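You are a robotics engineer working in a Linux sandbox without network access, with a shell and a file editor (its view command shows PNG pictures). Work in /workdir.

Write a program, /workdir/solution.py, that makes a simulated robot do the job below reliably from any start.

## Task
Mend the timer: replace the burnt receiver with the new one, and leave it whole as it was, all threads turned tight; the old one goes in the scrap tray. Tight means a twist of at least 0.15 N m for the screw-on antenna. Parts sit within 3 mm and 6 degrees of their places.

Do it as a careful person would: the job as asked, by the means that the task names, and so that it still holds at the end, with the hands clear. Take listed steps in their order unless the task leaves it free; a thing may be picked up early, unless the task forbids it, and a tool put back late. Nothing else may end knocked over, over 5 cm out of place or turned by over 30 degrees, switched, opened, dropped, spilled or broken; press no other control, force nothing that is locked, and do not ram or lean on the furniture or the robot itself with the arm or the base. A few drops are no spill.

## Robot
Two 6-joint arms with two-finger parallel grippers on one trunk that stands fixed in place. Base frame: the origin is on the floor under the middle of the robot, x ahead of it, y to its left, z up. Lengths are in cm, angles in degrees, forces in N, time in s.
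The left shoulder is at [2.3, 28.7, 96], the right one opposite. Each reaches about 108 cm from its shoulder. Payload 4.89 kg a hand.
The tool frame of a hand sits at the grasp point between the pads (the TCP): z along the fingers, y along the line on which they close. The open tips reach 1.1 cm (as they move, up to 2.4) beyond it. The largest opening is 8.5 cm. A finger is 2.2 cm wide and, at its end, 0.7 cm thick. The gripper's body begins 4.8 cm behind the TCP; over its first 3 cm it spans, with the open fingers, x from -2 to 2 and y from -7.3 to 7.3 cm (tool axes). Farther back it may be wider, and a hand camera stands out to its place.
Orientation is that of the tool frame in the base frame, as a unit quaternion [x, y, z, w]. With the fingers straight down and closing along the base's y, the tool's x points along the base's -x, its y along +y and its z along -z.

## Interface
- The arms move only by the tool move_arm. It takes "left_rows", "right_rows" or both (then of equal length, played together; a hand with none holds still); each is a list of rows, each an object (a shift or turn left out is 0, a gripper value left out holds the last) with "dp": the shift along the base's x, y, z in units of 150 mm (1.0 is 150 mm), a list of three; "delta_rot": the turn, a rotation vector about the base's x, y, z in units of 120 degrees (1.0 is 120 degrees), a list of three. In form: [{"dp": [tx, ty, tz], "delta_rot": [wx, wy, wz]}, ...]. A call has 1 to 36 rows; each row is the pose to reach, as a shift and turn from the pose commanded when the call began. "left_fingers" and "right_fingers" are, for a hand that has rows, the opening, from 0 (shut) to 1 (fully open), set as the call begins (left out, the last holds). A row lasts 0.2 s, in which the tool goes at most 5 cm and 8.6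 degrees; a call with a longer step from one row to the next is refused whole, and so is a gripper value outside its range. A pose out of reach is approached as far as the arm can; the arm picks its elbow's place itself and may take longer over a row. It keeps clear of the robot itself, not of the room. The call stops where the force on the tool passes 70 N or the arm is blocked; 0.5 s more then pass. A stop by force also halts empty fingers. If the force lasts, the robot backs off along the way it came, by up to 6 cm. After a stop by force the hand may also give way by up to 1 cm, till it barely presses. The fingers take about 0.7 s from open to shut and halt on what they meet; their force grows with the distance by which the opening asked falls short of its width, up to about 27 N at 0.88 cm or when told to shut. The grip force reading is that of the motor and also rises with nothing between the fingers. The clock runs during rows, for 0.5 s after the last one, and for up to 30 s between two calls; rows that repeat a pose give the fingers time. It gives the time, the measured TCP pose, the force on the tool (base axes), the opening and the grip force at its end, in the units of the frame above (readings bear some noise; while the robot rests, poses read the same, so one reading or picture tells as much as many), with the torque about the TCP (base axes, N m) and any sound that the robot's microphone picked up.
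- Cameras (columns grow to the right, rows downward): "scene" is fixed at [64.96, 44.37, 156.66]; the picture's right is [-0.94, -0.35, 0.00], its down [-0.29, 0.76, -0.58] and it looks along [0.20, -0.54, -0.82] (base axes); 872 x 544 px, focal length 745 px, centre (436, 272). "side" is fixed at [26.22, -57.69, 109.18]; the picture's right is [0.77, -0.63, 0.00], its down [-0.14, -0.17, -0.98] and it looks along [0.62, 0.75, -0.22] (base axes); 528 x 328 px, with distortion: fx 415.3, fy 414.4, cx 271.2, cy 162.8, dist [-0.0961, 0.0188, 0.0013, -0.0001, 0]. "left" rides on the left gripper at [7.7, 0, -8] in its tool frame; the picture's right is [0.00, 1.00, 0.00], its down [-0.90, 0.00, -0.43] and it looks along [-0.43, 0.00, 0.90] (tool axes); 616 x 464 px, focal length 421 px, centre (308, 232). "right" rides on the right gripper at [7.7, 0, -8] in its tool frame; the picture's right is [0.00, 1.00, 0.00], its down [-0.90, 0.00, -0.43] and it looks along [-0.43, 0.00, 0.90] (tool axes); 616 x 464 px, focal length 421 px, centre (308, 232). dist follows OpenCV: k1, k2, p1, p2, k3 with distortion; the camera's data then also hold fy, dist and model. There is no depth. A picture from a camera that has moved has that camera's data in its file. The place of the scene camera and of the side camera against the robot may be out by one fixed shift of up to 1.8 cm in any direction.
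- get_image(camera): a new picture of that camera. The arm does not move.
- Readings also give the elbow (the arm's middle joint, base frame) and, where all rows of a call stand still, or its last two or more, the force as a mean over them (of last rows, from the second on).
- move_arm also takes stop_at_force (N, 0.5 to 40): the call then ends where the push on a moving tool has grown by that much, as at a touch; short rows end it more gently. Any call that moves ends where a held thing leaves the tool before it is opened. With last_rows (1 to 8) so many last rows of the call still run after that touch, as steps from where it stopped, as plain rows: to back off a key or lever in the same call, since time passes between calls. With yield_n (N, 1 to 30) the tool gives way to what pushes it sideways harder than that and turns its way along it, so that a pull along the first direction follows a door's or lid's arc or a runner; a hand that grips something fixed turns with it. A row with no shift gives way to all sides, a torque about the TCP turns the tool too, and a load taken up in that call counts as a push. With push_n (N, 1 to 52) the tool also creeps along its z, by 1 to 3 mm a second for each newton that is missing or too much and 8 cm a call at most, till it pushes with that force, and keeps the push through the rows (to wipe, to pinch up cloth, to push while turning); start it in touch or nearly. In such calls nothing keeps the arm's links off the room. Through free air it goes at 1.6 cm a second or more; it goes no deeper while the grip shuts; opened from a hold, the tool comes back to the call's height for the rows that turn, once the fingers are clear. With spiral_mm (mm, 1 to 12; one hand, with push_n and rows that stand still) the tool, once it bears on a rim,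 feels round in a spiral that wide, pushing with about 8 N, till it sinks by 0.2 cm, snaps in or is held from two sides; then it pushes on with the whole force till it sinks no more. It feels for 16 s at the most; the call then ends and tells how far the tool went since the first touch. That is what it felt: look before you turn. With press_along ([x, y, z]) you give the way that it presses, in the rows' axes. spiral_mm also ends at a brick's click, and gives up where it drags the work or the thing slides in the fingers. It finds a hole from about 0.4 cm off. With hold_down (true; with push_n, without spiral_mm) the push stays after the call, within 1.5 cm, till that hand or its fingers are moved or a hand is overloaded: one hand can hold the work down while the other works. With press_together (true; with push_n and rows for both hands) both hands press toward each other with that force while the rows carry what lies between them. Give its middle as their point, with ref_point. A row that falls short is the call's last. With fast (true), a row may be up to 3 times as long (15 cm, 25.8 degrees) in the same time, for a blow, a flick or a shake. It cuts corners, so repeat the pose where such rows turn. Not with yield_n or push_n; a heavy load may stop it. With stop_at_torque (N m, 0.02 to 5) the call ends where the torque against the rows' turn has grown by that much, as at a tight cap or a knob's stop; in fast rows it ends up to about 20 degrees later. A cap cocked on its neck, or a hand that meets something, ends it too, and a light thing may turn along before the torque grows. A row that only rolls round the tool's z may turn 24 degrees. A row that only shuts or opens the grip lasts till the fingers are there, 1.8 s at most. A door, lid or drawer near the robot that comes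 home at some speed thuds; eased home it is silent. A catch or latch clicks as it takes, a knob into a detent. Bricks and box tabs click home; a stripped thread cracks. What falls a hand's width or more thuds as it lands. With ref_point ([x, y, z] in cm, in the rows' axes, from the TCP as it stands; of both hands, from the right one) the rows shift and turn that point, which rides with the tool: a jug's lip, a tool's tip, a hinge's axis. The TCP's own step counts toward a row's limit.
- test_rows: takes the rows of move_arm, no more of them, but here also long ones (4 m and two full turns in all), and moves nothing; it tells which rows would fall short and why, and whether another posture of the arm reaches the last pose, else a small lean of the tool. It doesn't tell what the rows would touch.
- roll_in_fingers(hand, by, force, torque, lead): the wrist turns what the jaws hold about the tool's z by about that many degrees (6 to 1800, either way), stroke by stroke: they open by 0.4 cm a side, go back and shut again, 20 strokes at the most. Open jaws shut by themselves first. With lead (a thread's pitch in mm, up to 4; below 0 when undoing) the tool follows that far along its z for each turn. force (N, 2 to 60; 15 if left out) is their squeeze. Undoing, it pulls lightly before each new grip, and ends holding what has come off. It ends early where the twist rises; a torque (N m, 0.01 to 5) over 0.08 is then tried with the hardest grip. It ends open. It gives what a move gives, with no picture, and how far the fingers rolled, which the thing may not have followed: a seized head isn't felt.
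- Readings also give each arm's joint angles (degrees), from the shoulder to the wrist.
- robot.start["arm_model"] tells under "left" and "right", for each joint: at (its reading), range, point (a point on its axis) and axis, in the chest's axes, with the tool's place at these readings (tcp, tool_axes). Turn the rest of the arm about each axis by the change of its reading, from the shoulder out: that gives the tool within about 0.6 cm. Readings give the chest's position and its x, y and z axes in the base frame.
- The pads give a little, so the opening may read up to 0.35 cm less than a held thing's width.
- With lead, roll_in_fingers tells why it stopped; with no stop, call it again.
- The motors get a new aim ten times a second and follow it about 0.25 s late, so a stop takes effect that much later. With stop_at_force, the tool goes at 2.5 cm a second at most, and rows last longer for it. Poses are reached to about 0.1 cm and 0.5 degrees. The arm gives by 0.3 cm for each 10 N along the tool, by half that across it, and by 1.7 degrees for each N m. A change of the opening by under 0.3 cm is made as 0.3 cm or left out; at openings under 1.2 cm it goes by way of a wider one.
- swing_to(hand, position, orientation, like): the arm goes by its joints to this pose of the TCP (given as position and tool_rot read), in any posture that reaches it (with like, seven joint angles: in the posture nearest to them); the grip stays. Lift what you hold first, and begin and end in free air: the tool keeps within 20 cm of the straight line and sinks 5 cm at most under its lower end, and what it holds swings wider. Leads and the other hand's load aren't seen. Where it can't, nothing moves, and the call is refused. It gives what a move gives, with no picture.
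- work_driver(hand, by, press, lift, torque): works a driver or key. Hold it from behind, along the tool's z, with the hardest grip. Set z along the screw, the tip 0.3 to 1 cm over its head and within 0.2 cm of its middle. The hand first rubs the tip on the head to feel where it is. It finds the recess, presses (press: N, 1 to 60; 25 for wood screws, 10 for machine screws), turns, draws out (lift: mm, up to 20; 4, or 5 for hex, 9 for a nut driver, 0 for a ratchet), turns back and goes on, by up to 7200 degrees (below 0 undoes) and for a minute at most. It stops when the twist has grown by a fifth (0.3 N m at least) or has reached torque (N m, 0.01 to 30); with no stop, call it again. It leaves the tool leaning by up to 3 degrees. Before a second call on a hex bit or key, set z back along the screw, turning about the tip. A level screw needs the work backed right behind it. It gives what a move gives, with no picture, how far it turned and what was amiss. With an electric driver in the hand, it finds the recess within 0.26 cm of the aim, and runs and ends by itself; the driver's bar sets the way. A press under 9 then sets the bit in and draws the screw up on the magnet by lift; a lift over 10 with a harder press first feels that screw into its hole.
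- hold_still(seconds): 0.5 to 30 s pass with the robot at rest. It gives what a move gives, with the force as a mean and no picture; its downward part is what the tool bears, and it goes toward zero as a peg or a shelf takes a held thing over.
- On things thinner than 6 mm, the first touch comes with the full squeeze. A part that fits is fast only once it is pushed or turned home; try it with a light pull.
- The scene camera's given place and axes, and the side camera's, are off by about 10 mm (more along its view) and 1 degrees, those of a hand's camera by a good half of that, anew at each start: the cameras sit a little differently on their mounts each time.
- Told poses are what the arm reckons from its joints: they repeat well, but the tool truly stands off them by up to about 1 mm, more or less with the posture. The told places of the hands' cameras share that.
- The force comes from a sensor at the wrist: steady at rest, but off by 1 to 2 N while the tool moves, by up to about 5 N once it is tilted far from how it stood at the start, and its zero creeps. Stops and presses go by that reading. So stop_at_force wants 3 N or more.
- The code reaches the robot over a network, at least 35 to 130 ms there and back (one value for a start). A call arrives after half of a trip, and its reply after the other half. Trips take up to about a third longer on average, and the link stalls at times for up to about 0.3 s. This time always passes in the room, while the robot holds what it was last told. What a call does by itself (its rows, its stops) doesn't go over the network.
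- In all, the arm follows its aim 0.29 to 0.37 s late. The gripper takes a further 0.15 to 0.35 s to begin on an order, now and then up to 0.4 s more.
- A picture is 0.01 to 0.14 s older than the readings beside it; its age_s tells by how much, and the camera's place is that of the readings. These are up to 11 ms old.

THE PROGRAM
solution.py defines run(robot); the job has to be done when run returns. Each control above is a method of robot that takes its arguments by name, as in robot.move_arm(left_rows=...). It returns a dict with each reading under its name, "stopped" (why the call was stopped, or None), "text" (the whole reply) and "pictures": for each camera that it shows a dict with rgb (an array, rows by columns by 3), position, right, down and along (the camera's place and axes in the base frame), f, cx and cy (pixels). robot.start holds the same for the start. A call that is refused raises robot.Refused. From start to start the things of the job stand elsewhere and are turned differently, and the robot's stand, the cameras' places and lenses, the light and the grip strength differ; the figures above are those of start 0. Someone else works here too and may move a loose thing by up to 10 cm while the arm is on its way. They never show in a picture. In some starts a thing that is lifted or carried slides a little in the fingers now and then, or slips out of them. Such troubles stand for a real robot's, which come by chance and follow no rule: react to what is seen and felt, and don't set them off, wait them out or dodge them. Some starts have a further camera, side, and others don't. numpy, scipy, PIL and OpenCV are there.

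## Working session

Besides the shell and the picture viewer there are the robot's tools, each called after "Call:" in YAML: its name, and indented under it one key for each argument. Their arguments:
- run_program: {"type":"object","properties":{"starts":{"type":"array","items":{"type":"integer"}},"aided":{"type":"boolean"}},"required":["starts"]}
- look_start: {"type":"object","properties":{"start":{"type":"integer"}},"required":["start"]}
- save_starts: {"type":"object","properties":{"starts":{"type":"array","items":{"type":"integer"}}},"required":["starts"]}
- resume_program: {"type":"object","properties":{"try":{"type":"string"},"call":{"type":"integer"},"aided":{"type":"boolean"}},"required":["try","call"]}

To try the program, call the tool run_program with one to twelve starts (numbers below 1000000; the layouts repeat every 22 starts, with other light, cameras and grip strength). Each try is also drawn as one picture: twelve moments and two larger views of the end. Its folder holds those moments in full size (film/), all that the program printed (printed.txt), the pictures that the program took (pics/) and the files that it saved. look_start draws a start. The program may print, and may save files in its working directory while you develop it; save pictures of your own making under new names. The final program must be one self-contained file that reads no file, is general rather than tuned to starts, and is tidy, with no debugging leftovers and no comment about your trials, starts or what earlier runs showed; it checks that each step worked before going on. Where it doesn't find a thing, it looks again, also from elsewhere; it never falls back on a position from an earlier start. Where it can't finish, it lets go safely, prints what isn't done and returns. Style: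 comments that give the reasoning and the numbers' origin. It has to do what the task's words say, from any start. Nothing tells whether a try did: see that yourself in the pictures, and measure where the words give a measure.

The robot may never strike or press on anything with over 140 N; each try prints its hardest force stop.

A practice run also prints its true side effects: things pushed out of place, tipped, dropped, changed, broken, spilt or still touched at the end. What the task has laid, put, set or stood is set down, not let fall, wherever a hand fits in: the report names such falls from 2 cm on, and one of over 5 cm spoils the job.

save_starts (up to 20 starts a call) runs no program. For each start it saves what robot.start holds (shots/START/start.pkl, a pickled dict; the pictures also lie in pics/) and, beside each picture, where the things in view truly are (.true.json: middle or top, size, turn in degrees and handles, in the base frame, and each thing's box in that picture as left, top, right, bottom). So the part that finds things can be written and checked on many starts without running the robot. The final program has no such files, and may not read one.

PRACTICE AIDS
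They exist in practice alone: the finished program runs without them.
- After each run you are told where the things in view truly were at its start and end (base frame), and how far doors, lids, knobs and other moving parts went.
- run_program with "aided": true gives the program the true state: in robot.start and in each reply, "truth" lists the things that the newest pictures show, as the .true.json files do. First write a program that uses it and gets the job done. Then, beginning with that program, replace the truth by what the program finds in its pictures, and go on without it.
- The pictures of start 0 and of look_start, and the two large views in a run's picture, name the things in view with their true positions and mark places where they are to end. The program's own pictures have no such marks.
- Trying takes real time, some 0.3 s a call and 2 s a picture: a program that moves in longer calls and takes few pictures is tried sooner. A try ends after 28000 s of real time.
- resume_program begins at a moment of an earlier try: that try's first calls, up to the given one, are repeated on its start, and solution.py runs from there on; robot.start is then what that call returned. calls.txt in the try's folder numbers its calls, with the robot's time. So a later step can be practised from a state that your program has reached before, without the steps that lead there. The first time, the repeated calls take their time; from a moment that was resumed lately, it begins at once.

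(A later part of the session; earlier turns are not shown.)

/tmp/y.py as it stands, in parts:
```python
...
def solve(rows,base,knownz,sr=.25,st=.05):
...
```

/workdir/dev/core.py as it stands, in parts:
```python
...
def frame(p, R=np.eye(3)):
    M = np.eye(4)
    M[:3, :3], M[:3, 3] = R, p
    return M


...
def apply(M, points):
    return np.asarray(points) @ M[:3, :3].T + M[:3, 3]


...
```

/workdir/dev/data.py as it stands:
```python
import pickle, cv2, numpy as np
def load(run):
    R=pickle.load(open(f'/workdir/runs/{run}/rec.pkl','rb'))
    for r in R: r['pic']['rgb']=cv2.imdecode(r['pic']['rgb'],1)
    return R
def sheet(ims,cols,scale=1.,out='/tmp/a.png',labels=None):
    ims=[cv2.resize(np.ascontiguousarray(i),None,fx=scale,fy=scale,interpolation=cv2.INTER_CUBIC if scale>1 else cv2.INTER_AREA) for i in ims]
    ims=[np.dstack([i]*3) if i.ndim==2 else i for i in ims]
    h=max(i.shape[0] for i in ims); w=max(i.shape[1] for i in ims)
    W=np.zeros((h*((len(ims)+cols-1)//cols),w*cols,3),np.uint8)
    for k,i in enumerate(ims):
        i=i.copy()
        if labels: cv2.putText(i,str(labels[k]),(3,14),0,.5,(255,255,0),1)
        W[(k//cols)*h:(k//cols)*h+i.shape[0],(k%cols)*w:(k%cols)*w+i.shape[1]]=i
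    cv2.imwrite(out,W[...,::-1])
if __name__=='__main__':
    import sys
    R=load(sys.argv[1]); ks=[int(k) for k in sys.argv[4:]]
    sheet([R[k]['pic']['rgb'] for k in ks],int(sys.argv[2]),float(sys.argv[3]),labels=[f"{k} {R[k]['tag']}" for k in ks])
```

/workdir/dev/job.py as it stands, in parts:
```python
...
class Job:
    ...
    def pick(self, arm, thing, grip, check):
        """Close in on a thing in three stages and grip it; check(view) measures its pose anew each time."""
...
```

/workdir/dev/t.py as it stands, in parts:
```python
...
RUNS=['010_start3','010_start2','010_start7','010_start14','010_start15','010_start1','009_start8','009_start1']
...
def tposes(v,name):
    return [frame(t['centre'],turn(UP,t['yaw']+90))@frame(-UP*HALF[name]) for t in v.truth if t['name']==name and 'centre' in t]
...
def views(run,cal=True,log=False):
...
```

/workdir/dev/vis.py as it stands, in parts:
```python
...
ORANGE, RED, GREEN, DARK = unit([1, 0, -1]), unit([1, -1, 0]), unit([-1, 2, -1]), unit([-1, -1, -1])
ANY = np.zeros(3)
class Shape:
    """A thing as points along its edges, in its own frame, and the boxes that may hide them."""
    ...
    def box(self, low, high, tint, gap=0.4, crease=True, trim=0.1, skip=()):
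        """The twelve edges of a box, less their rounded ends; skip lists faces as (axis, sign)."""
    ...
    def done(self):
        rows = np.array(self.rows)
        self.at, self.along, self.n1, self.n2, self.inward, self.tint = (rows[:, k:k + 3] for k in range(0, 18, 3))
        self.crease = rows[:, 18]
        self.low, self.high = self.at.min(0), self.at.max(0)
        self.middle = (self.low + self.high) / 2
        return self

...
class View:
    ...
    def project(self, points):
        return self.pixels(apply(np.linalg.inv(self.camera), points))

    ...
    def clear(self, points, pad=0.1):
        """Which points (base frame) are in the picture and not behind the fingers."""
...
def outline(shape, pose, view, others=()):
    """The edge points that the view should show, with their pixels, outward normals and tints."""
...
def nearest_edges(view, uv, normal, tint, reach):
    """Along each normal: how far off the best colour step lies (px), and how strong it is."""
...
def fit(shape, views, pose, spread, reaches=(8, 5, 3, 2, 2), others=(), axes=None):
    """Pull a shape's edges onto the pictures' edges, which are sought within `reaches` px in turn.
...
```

View /tmp/a.png

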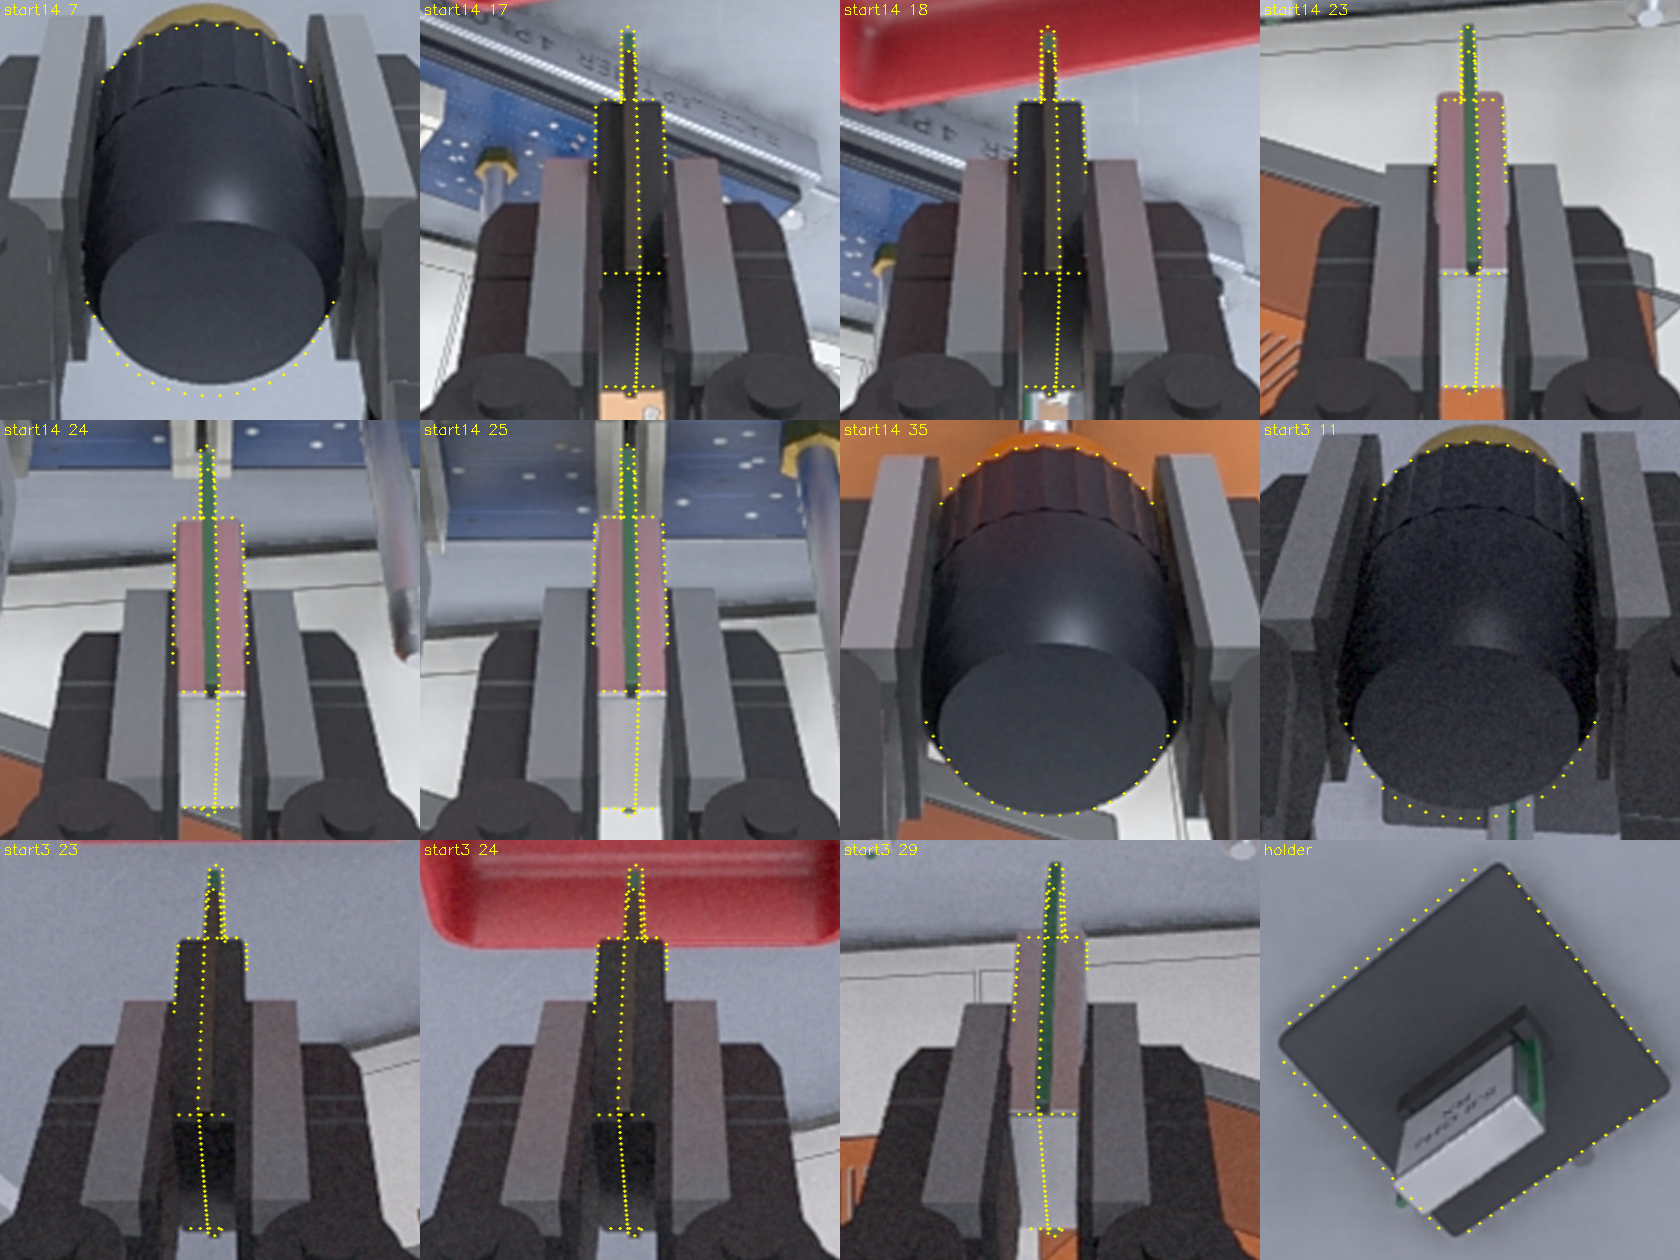

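```bash
cd /workdir; cat > /tmp/x.py <<'E'
import sys; sys.path.insert(0,'/workdir/dev')
from t import *
import functools
@functools.lru_cache(None)
def VV(r): return [v for v in views(r) if v.arm and v.arm.timer is not None and abs(v.arm.err[2,3])<.12]
def dims(make,x,D,spread,others=lambda v:()):
    x=np.array(x,float)
    for it in range(5):
        s=make(x); ds=[make(x+d) for d in np.eye(len(x))*1e-4]; J=[];r=[];sh=[]
        for v,P in D:
            P2,q=fit(s,[v],P,spread,(4,3,2),others(v)); sh.append(q)
            keep,uv,n,t=outline(s,P2,v,others(v))
            if len(keep)<12: continue
            o,st=nearest_edges(v,uv,n,t,4 if it<3 else 2); ok=st>6
            J.append(np.array([((v.project(apply(P2,d.at[keep]))-uv)*n).sum(1)/1e-4 for d in ds]).T[ok]); r.append(o[ok])
        J=np.concatenate(J); r=np.concatenate(r); dx=np.zeros(len(x))
        for k in range(8):
            w=1/(1+((r-J@dx)/(1.5 if it<3 else .7))**2); dx=np.linalg.solve(J.T*w@J+np.eye(len(x))*100,J.T*w@r)
        x+=dx
    print(x,'share',np.mean(sh).round(2),np.min(sh).round(2),len(D))
def data(name,tags,pick=None):
    D=[]
    for run in RUNS[:7]:
        for v in VV(run):
            ps=tposes(v,name)
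            if v.tag in tags and ps:
                for P in (ps if pick is None else pick(v,ps)): D.append((v,frame(v.arm.err[:3,3])@P))
    return D
def holder(x): return Shape().box((-x[0],-x[0],x[1]),(x[0],x[0],x[2]),DARK,gap=.33,trim=.33,crease=False).done()
dims(holder,[2.8,0,.5],data('card holder',('holder_far','holder_near','new_lift','new_at','calib')),[.05,.05,0,0,0,.5])
def tray(x):
    s=Shape().box((-x[0],-x[1],x[2]),(x[0],x[1],x[3]),RED,gap=.43,trim=.83,crease=False); return s.done()
dims(tray,[4,4.8,0,2.4],data('scrap tray',('tray_above','tray_done','survey')),[.05,.05,0,0,0,.5])
def card(x):
    return (Shape().box((-x[0], -x[1], x[2]), (x[0], x[1], x[3]), ANY, gap=0.123, trim=0.061)
            .box((-x[4], -x[5], x[6]), (x[4], x[5], x[7]), GREEN, gap=0.123, trim=0.021, crease=False)
            .box((-x[8], -x[5], x[9]), (x[8], x[5], x[6]), GREEN, gap=0.123, trim=0.021, crease=False, skip=[(2, 1)]).done())
x0=[1.3,.4,1.35,3.8,1.5,.08,.8,3.74,1.1,0]
D=data('receiver',('holder_near','holder_far','new_lift','new_carry','open','slot_near','new_done'),lambda v,ps:[P for P in ps if v.clear(apply(P,[[0,0,2.6]]),0).all()])
dims(card,x0,D,[.05,.05,.05,0,.3,.3])
D=data('receiver',('new_lift','new_carry'),lambda v,ps:[min(ps,key=lambda P:np.linalg.norm(P[:3,3]-v.hand[:3,3]))])
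dims(card,x0,D,[.05,.05,.05,0.3,.3,.3])
E
python3 /tmp/x.py
```

```text
[2.787 0.138 0.513] share 0.77 0.0 62
[3.984 4.807 0.34  2.3  ] share 0.84 0.52 23
[1.295 0.38  1.307 3.794 1.492 0.072 0.664 3.791 1.276 0.153] share 0.64 0.37 117
[1.27  0.404 1.292 3.828 1.469 0.07  0.929 3.802 1.371 0.173] share 0.64 0.55 12
```

```bash
cd /workdir/dev; wc -l *.py; cat build.sh; cat head.py; cat core.py
```

```text
  175 aided.py
  229 core.py
   19 data.py
   16 e1.py
   22 e2.py
   31 e3.py
   19 e4.py
   17 e5.py
   19 e6.py
    1 head.py
  574 job.py
   30 lib0.py
   64 log.py
   16 mont.py
  173 parts.py
   52 t.py
  282 vis.py
 1739 total
#!/bin/bash
cd /workdir/dev
if [ "$1" = final ]; then cat head.py core.py vis.py parts.py job.py > ../solution.py; else cat head.py core.py vis.py parts.py job.py $@ log.py > ../solution.py; fi
python3 -c "import ast;ast.parse(open('/workdir/solution.py').read())" && wc -l ../solution.py
"""Mend the timer."""
from collections import namedtuple

import cv2
import numpy as np
from scipy import ndimage
from scipy.optimize import least_squares
from scipy.spatial import cKDTree
from scipy.spatial.transform import Rotation

UP = np.array([0.0, 0.0, 1.0])
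DOWN = np.diag([-1.0, 1.0, -1.0])   # fingers down, camera on the robot's side


class Failed(Exception):
    """A step can't be finished; the text says why."""


class Astray(Exception):
    """A thing is not where it was thought to be: it was moved, or it slipped out of the fingers."""


def unit(v):
    return np.asarray(v, float) / np.linalg.norm(v)


def turn(axis, degrees):
    return Rotation.from_rotvec(unit(axis) * degrees, degrees=True).as_matrix()


def rotvec(R):
    return Rotation.from_matrix(R).as_rotvec(degrees=True)


def heading(v):
    return np.degrees(np.arctan2(v[1], v[0]))


def wrap(angle, period=360.0):
    return (angle + period / 2) % period - period / 2


def tool(yaw, tilt=0.0, roll=0.0):
    """Fingers down; yaw is where the camera looks, tilt leans the wrist to the camera's side."""
    return turn(UP, yaw) @ turn([0, 1, 0], -tilt) @ turn([1, 0, 0], roll) @ DOWN


def corners(low, high, n=2):
    """A box's corners, or with n > 2 a lattice that fills it."""
    return np.stack(np.meshgrid(*np.linspace(low, high, n).T), -1).reshape(-1, 3)


def frame(p, R=np.eye(3)):
    M = np.eye(4)
    M[:3, :3], M[:3, 3] = R, p
    return M


def step_of(x):
    """Shift (cm) and rotation vector (degrees) as a frame."""
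    return frame(x[:3], Rotation.from_rotvec(x[3:], degrees=True).as_matrix())


def apply(M, points):
    return np.asarray(points) @ M[:3, :3].T + M[:3, 3]


def raised(pose, by):
    return frame(UP * by) @ pose


# ---------------------------------------------------------------- the arms
class Arm:
    """One arm: its reach, its straight moves and its fingers."""

    def __init__(self, robot, name, readings):
        self.robot, self.name, self.readings = robot, name, readings
        model = robot.start["arm_model"][name]
        chest, axes = np.array(robot.start["chest position"]), np.array(robot.start["chest axes"])
        pt = chest + np.array(model["point"]) @ axes
        across = np.array(model["axis"][1]) @ axes
        flat = lambda v: np.linalg.norm(v - across * (v @ across))
        tcp = chest + np.array(model["tcp"]) @ axes
        self.base = pt[0]
        self.upper, self.fore = flat(pt[3] - pt[1]), flat(pt[4] - pt[3])
        self.hand = (tcp - pt[5]) @ (np.array(model["tool_axes"][2]) @ axes)
        wrist = tcp - self.hand * (np.array(model["tool_axes"][2]) @ axes)
        self.link = np.linalg.norm(wrist - pt[5])
        self.offset = (wrist - self.base) @ across
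        self.aim_p, self.aim_R = self.p, self.R
        self.mount = self.told_mount = np.linalg.inv(self.pose) @ camera_frame(robot.start["pictures"][name])
        self.timer = None                   # the timer's frame as this arm has measured it
        self.held = self.hold = None        # the thing in the fingers, and its pose in the tool frame
        self.held_width = 0.0

    def read(self, key):
        return np.array(self.readings[f"{self.name}_{key}"], float)

    p = property(lambda self: self.read("position"))
    R = property(lambda self: Rotation.from_quat(self.read("tool_rot")).as_matrix())
    pose = property(lambda self: frame(self.p, self.R))
    width = property(lambda self: float(self.read("gripper_width")))

    @property
    def force(self):
        return self.read("mean force" if f"{self.name}_mean force" in self.readings else "force")

    def picture(self):
        reply = self.robot.get_image(camera=self.name)
        return View(reply["pictures"][self.name], self)

    def _wrist(self, p, z):
        """Axis of the last joint but one, and the three wrist joints' places from the hand inward."""
        w = p - self.hand * z
        pan = np.radians(heading(w - self.base)) - np.arcsin(np.clip(self.offset / np.hypot(*(w - self.base)[:2]), -1, 1))
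        across = np.array([-np.sin(pan), np.cos(pan), 0.0])
        axis = unit(np.cross(z, across))
        return axis, np.array([w, w - self.link * axis, w - self.link * axis - self.offset * across])

    def wrist_joints(self, pose):
        return self._wrist(pose[:3, 3], pose[:3, 2])[1]

    def slack(self, pose):
        """By how many cm the arm could stretch farther at this pose."""
        return self.upper + self.fore - np.linalg.norm(self.wrist_joints(pose)[2] - self.base)

    def leaned(self, pose, about=None, slack=0.6):
        """The pose with the wrist leaning toward the shoulder just enough to be in reach."""
        about = pose[:3, 3] if about is None else about
        axis = np.cross(-UP, about - self.base)
        for angle in range(46):
            tried = frame(about, turn(axis, angle)) @ frame(-about) @ pose
            if self.slack(tried) > slack:
                break
        return tried

    def twist(self, p, R):
        """The last joint's angle at this pose, counted anticlockwise as seen from the wrist."""
        axis = self._wrist(p, R[:, 2])[0]
        return np.degrees(np.arctan2(np.cross(axis, R[:, 0]) @ R[:, 2], -axis @ R[:, 0]))

    def twisted(self, p, z, twist):
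        x = turn(-z, twist) @ -self._wrist(p, z)[0]
        return np.c_[x, np.cross(z, x), z]

    def _call(self, rows, end, **options):
        """One move_arm call that is meant to end at `end`. True if nothing stopped it."""
        reply = self.robot.move_arm(**{f"{self.name}_rows": rows}, **options)
        self.readings.update(reply)
        self.aim_p, self.aim_R = (self.p, self.R) if reply["stopped"] or "push_n" in options else end
        if self.held:
            if "left the tool" in (reply["stopped"] or "") or self.width < self.held_width / 2:
                thing, self.held = self.held, None
                thing.pose, thing.known = self.pose @ self.hold, False
                raise Astray(f"the {thing.name} slipped out")
            self.held.pose = self.pose @ self.hold
        return not reply["stopped"]

    def play(self, poses, opening=None, **options):
        """Run through the poses (p, R), a row each. True if nothing stopped the arm on the way."""
        if opening is not None:
            options[f"{self.name}_fingers"] = float(np.clip(opening / 8.5, 0, 1))
        while poses:
            rows, last, spun = [], self.aim_R, 0.0
            for p, R in poses[:36]:
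                # A row's turn is a rotation vector from the call's start, which flips at 180 degrees.
                spun += np.linalg.norm(rotvec(R @ last.T))
                if spun > 175:
                    break
                last = R
                rows.append({"dp": ((p - self.aim_p) / 15).tolist(),
                             "delta_rot": (rotvec(R @ self.aim_R.T) / 120).tolist()})
            if not self._call(rows, poses[len(rows) - 1], **options):
                return False
            poses = poses[len(rows):]
        return True

    def way(self, p0, R0, p1, R1, step):
        """Rows along a straight line, with the last joint turning evenly so that it never runs out."""
        t0, t1 = self.twist(p0, R0), self.twist(p1, R1)
        z0, z1 = R0[:, 2], R1[:, 2]
        lean = np.degrees(np.arccos(np.clip(z0 @ z1, -1, 1)))
        whole = rotvec(R1 @ R0.T)
        n = int(max(1, np.ceil(np.linalg.norm(p1 - p0) / step)))
        if np.linalg.norm(whole) < 60 and abs(t1 - t0) < 120:
            n = int(max(n, np.ceil(np.linalg.norm(whole) / 7.5)))
            return [(p0 + (p1 - p0) * s, Rotation.from_rotvec(whole * s, degrees=True).as_matrix() @ R0)
                    for s in np.arange(1, n + 1) / n]
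        n = int(max(n, np.ceil((abs(t1 - t0) + lean) / 7.5)))
        while True:
            poses = [(p0 + (p1 - p0) * s, self.twisted(p0 + (p1 - p0) * s, unit(z0 + (z1 - z0) * s), t0 + (t1 - t0) * s))
                     for s in np.arange(n + 1) / n]
            if max(np.linalg.norm(rotvec(b[1] @ a[1].T)) for a, b in zip(poses, poses[1:])) < 8.3:
                return poses[1:]
            n += 2

    def go(self, *stations, step=3.0, rest=1, **options):
        """Straight lines through the stations, `step` cm a row, and `rest` still rows to settle."""
        poses, p, R = [], self.aim_p, self.aim_R
        for station in stations:
            poses += self.way(p, R, station[:3, 3], station[:3, :3], step)
            p, R = poses[-1]
        return self.play(poses + poses[-1:] * rest, **options)

    def shift(self, by, **options):
        return self.go(frame(self.aim_p + by, self.aim_R), **options)

    def steer(self, pose, **options):
        """Go to a pose nearby, making up for how far the arm now stands off its aim."""
        return self.go(frame(pose[:3, 3] + self.aim_p - self.p, pose[:3, :3] @ self.R.T @ self.aim_R), **options)

    def roll(self, degrees, step=22, rise=0.0, **options):
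        """Turn the upright hand about its own axis, anticlockwise from above, while it rises."""
        n = int(np.ceil(abs(degrees) / step)) or 1
        rows = [{"dp": [0, 0, rise * k / n / 15], "delta_rot": [0, 0, degrees * k / n / 120]} for k in range(1, n + 1)]
        return self._call(rows, (self.aim_p + UP * rise, turn(UP, degrees) @ self.aim_R), **options)

    def press(self, force, spiral):
        """Push straight down, feeling round for the hole if the held part bears on its rim."""
        return self.play([(self.aim_p, self.aim_R)] * 3, push_n=force, spiral_mm=spiral, press_along=[0, 0, -1])

    def fingers(self, opening):
        """A single still row lasts until the fingers have arrived."""
        self.play([(self.aim_p, self.aim_R)], opening=opening)
        return self.width

    def let_go(self, opening):
        self.held = None
        self.fingers(opening)
```

```bash
cd /workdir/dev; cat vis.py
```

```text
# ---------------------------------------------------------------- shapes
# Colour steps (inside minus outside) that mark an edge; ANY takes a step of any colour.
ORANGE, RED, GREEN, DARK = unit([1, 0, -1]), unit([1, -1, 0]), unit([-1, 2, -1]), unit([-1, -1, -1])
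ANY = np.zeros(3)


class Shape:
    """A thing as points along its edges, in its own frame, and the boxes that may hide them."""

    def __init__(self):
        self.rows, self.solids = [], []

    def edge(self, a, b, n1, n2, inward, tint, crease, gap):
        a, b = np.array(a, float), np.array(b, float)
        n = max(1, int(round(np.linalg.norm(b - a) / gap)))
        for s in (np.arange(n) + 0.5) / n:
            self.rows.append(np.r_[a + (b - a) * s, unit(b - a), n1, n2, inward, tint, crease])

    def box(self, low, high, tint, gap=0.4, crease=True, trim=0.1, skip=()):
        """The twelve edges of a box, less their rounded ends; skip lists faces as (axis, sign)."""
        ends, eye = {-1: np.array(low, float), 1: np.array(high, float)}, np.eye(3)
        self.solids.append((ends[-1], ends[1]))
        for k in range(3):
            i, j = (k + 1) % 3, (k + 2) % 3
            for si in (-1, 1):
                for sj in (-1, 1):
                    if (i, si) in skip or (j, sj) in skip or high[k] - low[k] < 3 * trim:
                        continue
                    at = eye[i] * ends[si][i] + eye[j] * ends[sj][j]
                    self.edge(at + eye[k] * (low[k] + trim), at + eye[k] * (high[k] - trim), eye[i] * si,
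                              eye[j] * sj, -eye[i] * si - eye[j] * sj, tint, crease, gap)
        return self

    def patch(self, points, normal, tint, gap):
        """A flat mark on a face."""
        points = np.array(points, float)
        for a, b in zip(points, np.roll(points, -1, 0)):
            inward = np.cross(normal, b - a)
            inward *= np.sign(inward @ (points.mean(0) - a))
            self.edge(a, b, normal, -np.array(normal), unit(inward), tint, -1, gap)
        return self

    def lathe(self, profile, tint, sides=36):
        """A round body from (radius, height) pairs, bottom to top; only its outline counts."""
        out = lambda k: np.array([np.cos(2 * np.pi * k / sides), np.sin(2 * np.pi * k / sides), 0.0])
        slopes = [(0, -1)] + [unit([z1 - z0, r0 - r1]) for (r0, z0), (r1, z1) in zip(profile, profile[1:])] + [(0, 1)]
        face = lambda i, k: out(k + 0.5) * slopes[i][0] + UP * slopes[i][1]
        for k in range(sides):
            for i, (r, z) in enumerate(profile):
                self.edge(out(k) * r + UP * z, out(k + 1) * r + UP * z, face(i, k), face(i + 1, k),
                          -face(i, k) - face(i + 1, k), tint, False, 9)
                if i:
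                    self.edge(out(k) * profile[i - 1][0] + UP * profile[i - 1][1], out(k) * r + UP * z,
                              face(i, k - 1), face(i, k), -out(k), tint, False, 0.25)
        return self

    def done(self):
        rows = np.array(self.rows)
        self.at, self.along, self.n1, self.n2, self.inward, self.tint = (rows[:, k:k + 3] for k in range(0, 18, 3))
        self.crease = rows[:, 18]
        self.low, self.high = self.at.min(0), self.at.max(0)
        self.middle = (self.low + self.high) / 2
        return self

    def resting(self, R):
        """The pose in which it lies on the plane z = 0 when turned by R, its middle over the origin."""
        return frame(-np.r_[(R @ self.middle)[:2], (self.at @ R[2]).min()], R)


def behind(eye, points, boxes, margin=0.04):
    """Which points are hidden from the eye by one of the boxes."""
    ray = points - eye
    ray = np.where(np.abs(ray) < 1e-9, 1e-9, ray)
    hidden = np.zeros(len(points), bool)
    for low, high in boxes:
        a, b = (low + margin - eye) / ray, (high - margin - eye) / ray
        near, far = np.minimum(a, b).max(1), np.maximum(a, b).min(1)
        hidden |= (near < far) & (near < 1) & (far > 0)
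    return hidden


# ---------------------------------------------------------------- pictures
def camera_frame(picture):
    axes = np.c_[picture["right"], picture["down"], picture["along"]]
    return frame(picture["position"], Rotation.from_matrix(axes).as_matrix())


class View:
    """A picture with the place of its camera; for a hand camera also the hand's pose and opening."""

    def __init__(self, picture, arm=None):
        rgb, self.f = picture["rgb"], picture["f"]
        self.centre = np.array([picture["cx"], picture["cy"]]) - 0.5
        if "dist" in picture:
            lens = lambda fy: np.array([[self.f, 0, self.centre[0]], [0, fy, self.centre[1]], [0, 0, 1]])
            rgb = cv2.undistort(rgb, lens(picture["fy"]), np.array(picture["dist"], float), None, lens(self.f))
        self.rgb = rgb.astype(np.float32)
        self.smooth = cv2.GaussianBlur(self.rgb, (0, 0), 0.7)
        self.size = rgb.shape[1::-1]
        self.arm, self.told = arm, camera_frame(picture)
        if arm:
            self.hand, self.width = arm.pose, arm.width

    @property
    def camera(self):
        return self.hand @ self.arm.mount if self.arm else self.told

    def pixels(self, points):
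        """Where points in the camera's frame lie in the picture."""
        return points[..., :2] / np.maximum(points[..., 2:], 0.5) * self.f + self.centre

    def project(self, points):
        return self.pixels(apply(np.linalg.inv(self.camera), points))

    def hit(self, pixel, height):
        """The points at this height that the pixels show."""
        pixel = np.asarray(pixel, float)
        camera = self.camera
        ray = np.concatenate([(pixel - self.centre) / self.f, np.ones_like(pixel[..., :1])], -1) @ camera[:3, :3].T
        return camera[:3, 3] + ray * (height - camera[2, 3]) / np.minimum(ray[..., 2:], -0.02)

    def open_sight(self):
        """The pixels that the fingers don't cover."""
        mask = np.ones(self.size[::-1], np.uint8)
        for low, high in finger_boxes(self.width) if self.arm else ():
            uv = self.project(apply(self.hand, corners(low - 0.25, high + 0.25)))
            cv2.fillConvexPoly(mask, cv2.convexHull(uv.astype(np.int32)), 0)
        return mask > 0

    def clear(self, points, pad=0.1):
        """Which points (base frame) are in the picture and not behind the fingers."""
        uv = self.project(points)
        ok = np.all((uv > 3) & (uv < np.array(self.size) - 4), 1)
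        if self.arm:
            inverse = np.linalg.inv(self.hand)
            ok &= ~behind(apply(inverse, self.camera[:3, 3]), apply(inverse, points), finger_boxes(self.width), -pad)
        return ok


def tip_depth(opening):
    """How far the fingertips reach beyond the TCP: 2.4 cm when nearly shut, 1.1 cm when wide open."""
    return 2.4 - 1.3 * (max(opening - 1.2, 0) / 7.3) ** 2


def finger_boxes(opening):
    """Pad, finger and knuckle of both fingers, in the tool frame."""
    y, z = opening / 2, tip_depth(opening)
    right = [((-1.1, y, z - 3.75), (1.1, y + 0.7, z)), ((-0.75, y, z - 6), (0.75, y + 1.4, z - 0.9)),
             ((-1.9, y, z - 7), (1.9, y + 3.2, z - 4.2))]
    right = [(np.array(a), np.array(b)) for a, b in right]
    return right + [(np.array([a[0], -b[1], a[2]]), np.array([b[0], -a[1], b[2]])) for a, b in right]


def outline(shape, pose, view, others=()):
    """The edge points that the view should show, with their pixels, outward normals and tints."""
    eye = apply(np.linalg.inv(pose), view.camera[:3, 3])
    to_eye = eye - shape.at
    to_eye /= np.linalg.norm(to_eye, axis=1, keepdims=True)
    f1, f2 = (to_eye * shape.n1).sum(1), (to_eye * shape.n2).sum(1)
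    rim = np.where(shape.crease < 0, f1 > 0.2, (f1 > 0) != (f2 > 0))
    keep = np.flatnonzero(rim | ((shape.crease > 0) & (np.minimum(f1, f2) > 0.15)))
    points = apply(pose, shape.at[keep])
    ok = ~behind(eye, shape.at[keep], shape.solids) & view.clear(points)
    for other, other_pose in others:
        inverse = np.linalg.inv(other_pose)
        ok &= ~behind(apply(inverse, view.camera[:3, 3]), apply(inverse, points), other.solids, -0.1)
    keep, points = keep[ok], points[ok]
    uv = view.project(points)
    along = view.project(points + 0.02 * shape.along[keep] @ pose[:3, :3].T) - uv
    inward = view.project(points + 0.02 * shape.inward[keep] @ pose[:3, :3].T) - uv
    normal = along[:, ::-1] * [1, -1] / (np.linalg.norm(along, axis=1, keepdims=True) + 1e-9)
    normal *= np.where((normal * inward).sum(1) > 0, -1, 1)[:, None]
    return keep, uv, normal, shape.tint[keep] * rim[keep, None]


def sample(image, uv):
    uv = np.asarray(uv, np.float32)
    flat = uv.reshape(-1, 2)
    rows = -(-len(flat) // 1000)                      # remap takes no side longer than 32767
    grid = np.resize(flat, (max(rows, 1), 1000, 2))
    out = cv2.remap(image, grid, None, cv2.INTER_LINEAR, borderMode=cv2.BORDER_REPLICATE)
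    return out.reshape(-1, *image.shape[2:])[:len(flat)].reshape(uv.shape[:-1] + image.shape[2:])


def nearest_edges(view, uv, normal, tint, reach):
    """Along each normal: how far off the best colour step lies (px), and how strong it is."""
    offsets = np.arange(-reach - 1, reach + 1.01, 0.5)
    line = uv[:, None] + normal[:, None] * offsets[:, None]
    side = (normal[:, ::-1] * [1, -1])[:, None]
    colours = sum(sample(view.smooth, line + side * k) for k in (-1, 0, 1)) / 3
    step = colours[:, :-2] - colours[:, 2:]
    strength = np.where(tint.any(1)[:, None], (step * tint[:, None]).sum(2), np.linalg.norm(step, axis=2))
    offsets = offsets[1:-1]
    peak = (strength[:, 1:-1] >= strength[:, :-2]) & (strength[:, 1:-1] > strength[:, 2:])
    # The root keeps a strong edge nearby from outbidding a fair one in the right place.
    score = np.sqrt(np.maximum(strength[:, 1:-1], 0)) * peak * np.exp(-0.7 * (offsets[1:-1] / reach) ** 2)
    k, n = score.argmax(1) + 1, np.arange(len(uv))
    a, b, c = strength[n, k - 1], strength[n, k], strength[n, k + 1]
    shift = np.clip(0.25 * (a - c) / np.minimum(a - 2 * b + c, -1e-6), -0.3, 0.3)
    return offsets[k] + shift, np.where(score.max(1) > 0, b, 0)


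def fit(shape, views, pose, spread, reaches=(8, 5, 3, 2, 2), others=(), axes=None):
    """Pull a shape's edges onto the pictures' edges, which are sought within `reaches` px in turn.

    spread tells how far the given pose may be off (cm, degrees; along and about the thing's own axes
    or the given ones), 0 for what is fixed. Returns the pose and the share of its edges found.
    """
    free = np.flatnonzero(spread)
    spread = np.array(spread, float)[free]
    pivot = frame(apply(pose, shape.middle), pose[:3, :3] if axes is None else axes)
    inside = np.linalg.inv(pivot) @ pose
    moved = lambda x: pivot @ step_of(np.eye(6)[:, free] @ x) @ inside
    x, share = np.zeros(len(free)), 0.0

    def across(x, found):
        return np.concatenate([(v.project(apply(moved(x), shape.at[keep])) * normal).sum(1) for v, keep, normal in found])

    for reach in reaches:
        found, goal, weight = [], [], []
        for view in views:
            keep, uv, normal, tint = outline(shape, moved(x), view, others)
            if len(keep):
                offset, strength = nearest_edges(view, uv, normal, tint, reach)
                found.append((view, keep, normal))
                goal.append((uv * normal).sum(1) + offset)
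                weight.append(np.clip((strength - 2) / 8, 0, 1))   # steps under 2 grey levels are grain
        if sum(map(len, goal)) < 12:
            return moved(x), 0.0
        goal, weight = np.concatenate(goal), np.concatenate(weight)
        now = across(x, found)
        J = np.array([(across(x + d, found) - now) / 0.01 for d in np.eye(len(x)) * 0.01]).T
        dx = np.zeros(len(x))
        for scale in (reach, reach / 2, reach / 3, reach / 4, reach / 4):
            # Neighbouring edge points err together, so each counts as good to about 2 px only.
            w = weight / (1 + ((goal - now - J @ dx) / scale) ** 2) ** 2 / 4
            dx = np.linalg.solve(J.T * w @ J + np.diag(spread ** -2), J.T * w @ (goal - now) - x / spread ** 2)
        x = x + dx
        share = np.mean(np.minimum(weight * 2, 1) * (np.abs(goal - across(x, found)) < 1.2))
    return moved(x), share


def slide(shape, view, pose, reach, blur, axes=None):
    """Shift a pose by up to `reach` cm, across the view or along two given axes, to where its edges
    show best when seen `blur` px coarsely. Returns a score of at most 1 and the pose."""
    keep, uv, normal, tint = outline(shape, pose, view)
    if len(keep) < 12:
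        return -1.0, pose
    uv, normal, tint = (a[::1 + len(keep) // 120] for a in (uv, normal, tint))
    axes = view.camera[:3, :2].T if axes is None else axes
    middle = apply(pose, shape.middle)
    per_cm = view.project(middle + axes) - view.project(middle)
    n = int(np.ceil(reach * np.linalg.norm(per_cm, axis=1).max() / blur * 1.4))
    grid = np.linspace(-reach, reach, 2 * n + 1)
    moves = np.stack(np.meshgrid(grid, grid), -1).reshape(-1, 2)
    at, out = uv[:, None] + moves @ per_cm, normal[:, None] * blur
    step = sample(view.smooth, at - out) - sample(view.smooth, at + out)
    strength = np.where(tint.any(1)[:, None], (step * tint[:, None]).sum(2), np.linalg.norm(step, axis=2) - 5)
    score = cv2.GaussianBlur(np.clip(strength / 30, -0.3, 1).mean(0).reshape(len(grid), -1), (0, 0), 0.8)
    return score.max(), frame(moves[score.argmax()] @ axes) @ pose


def best_of(scored, count=1):
    return [pose for _, pose in sorted(scored, key=lambda pair: -pair[0])[:count]]


def blobs(view, mask):
    """Middle pixel and pixel count of each patch in the mask, the largest first."""
    mask = cv2.morphologyEx((mask & view.open_sight()).astype(np.uint8), cv2.MORPH_CLOSE, np.ones((5, 5)))
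    _, _, stats, middles = cv2.connectedComponentsWithStats(mask)
    return sorted(zip(middles[1:], stats[1:, cv2.CC_STAT_AREA]), key=lambda blob: -blob[1])


def hued(view, low, high, saturation=0.4):
    hue, sat, value = cv2.split(cv2.cvtColor(view.smooth / 255, cv2.COLOR_RGB2HSV))
    return (wrap(hue) > low) & (wrap(hue) < high) & (sat > saturation) & (value > 0.1)


def blackish(view):
    """Less than half as bright as most of the picture."""
    value = view.smooth.max(2)
    return value < 0.5 * np.percentile(value, 65)
```

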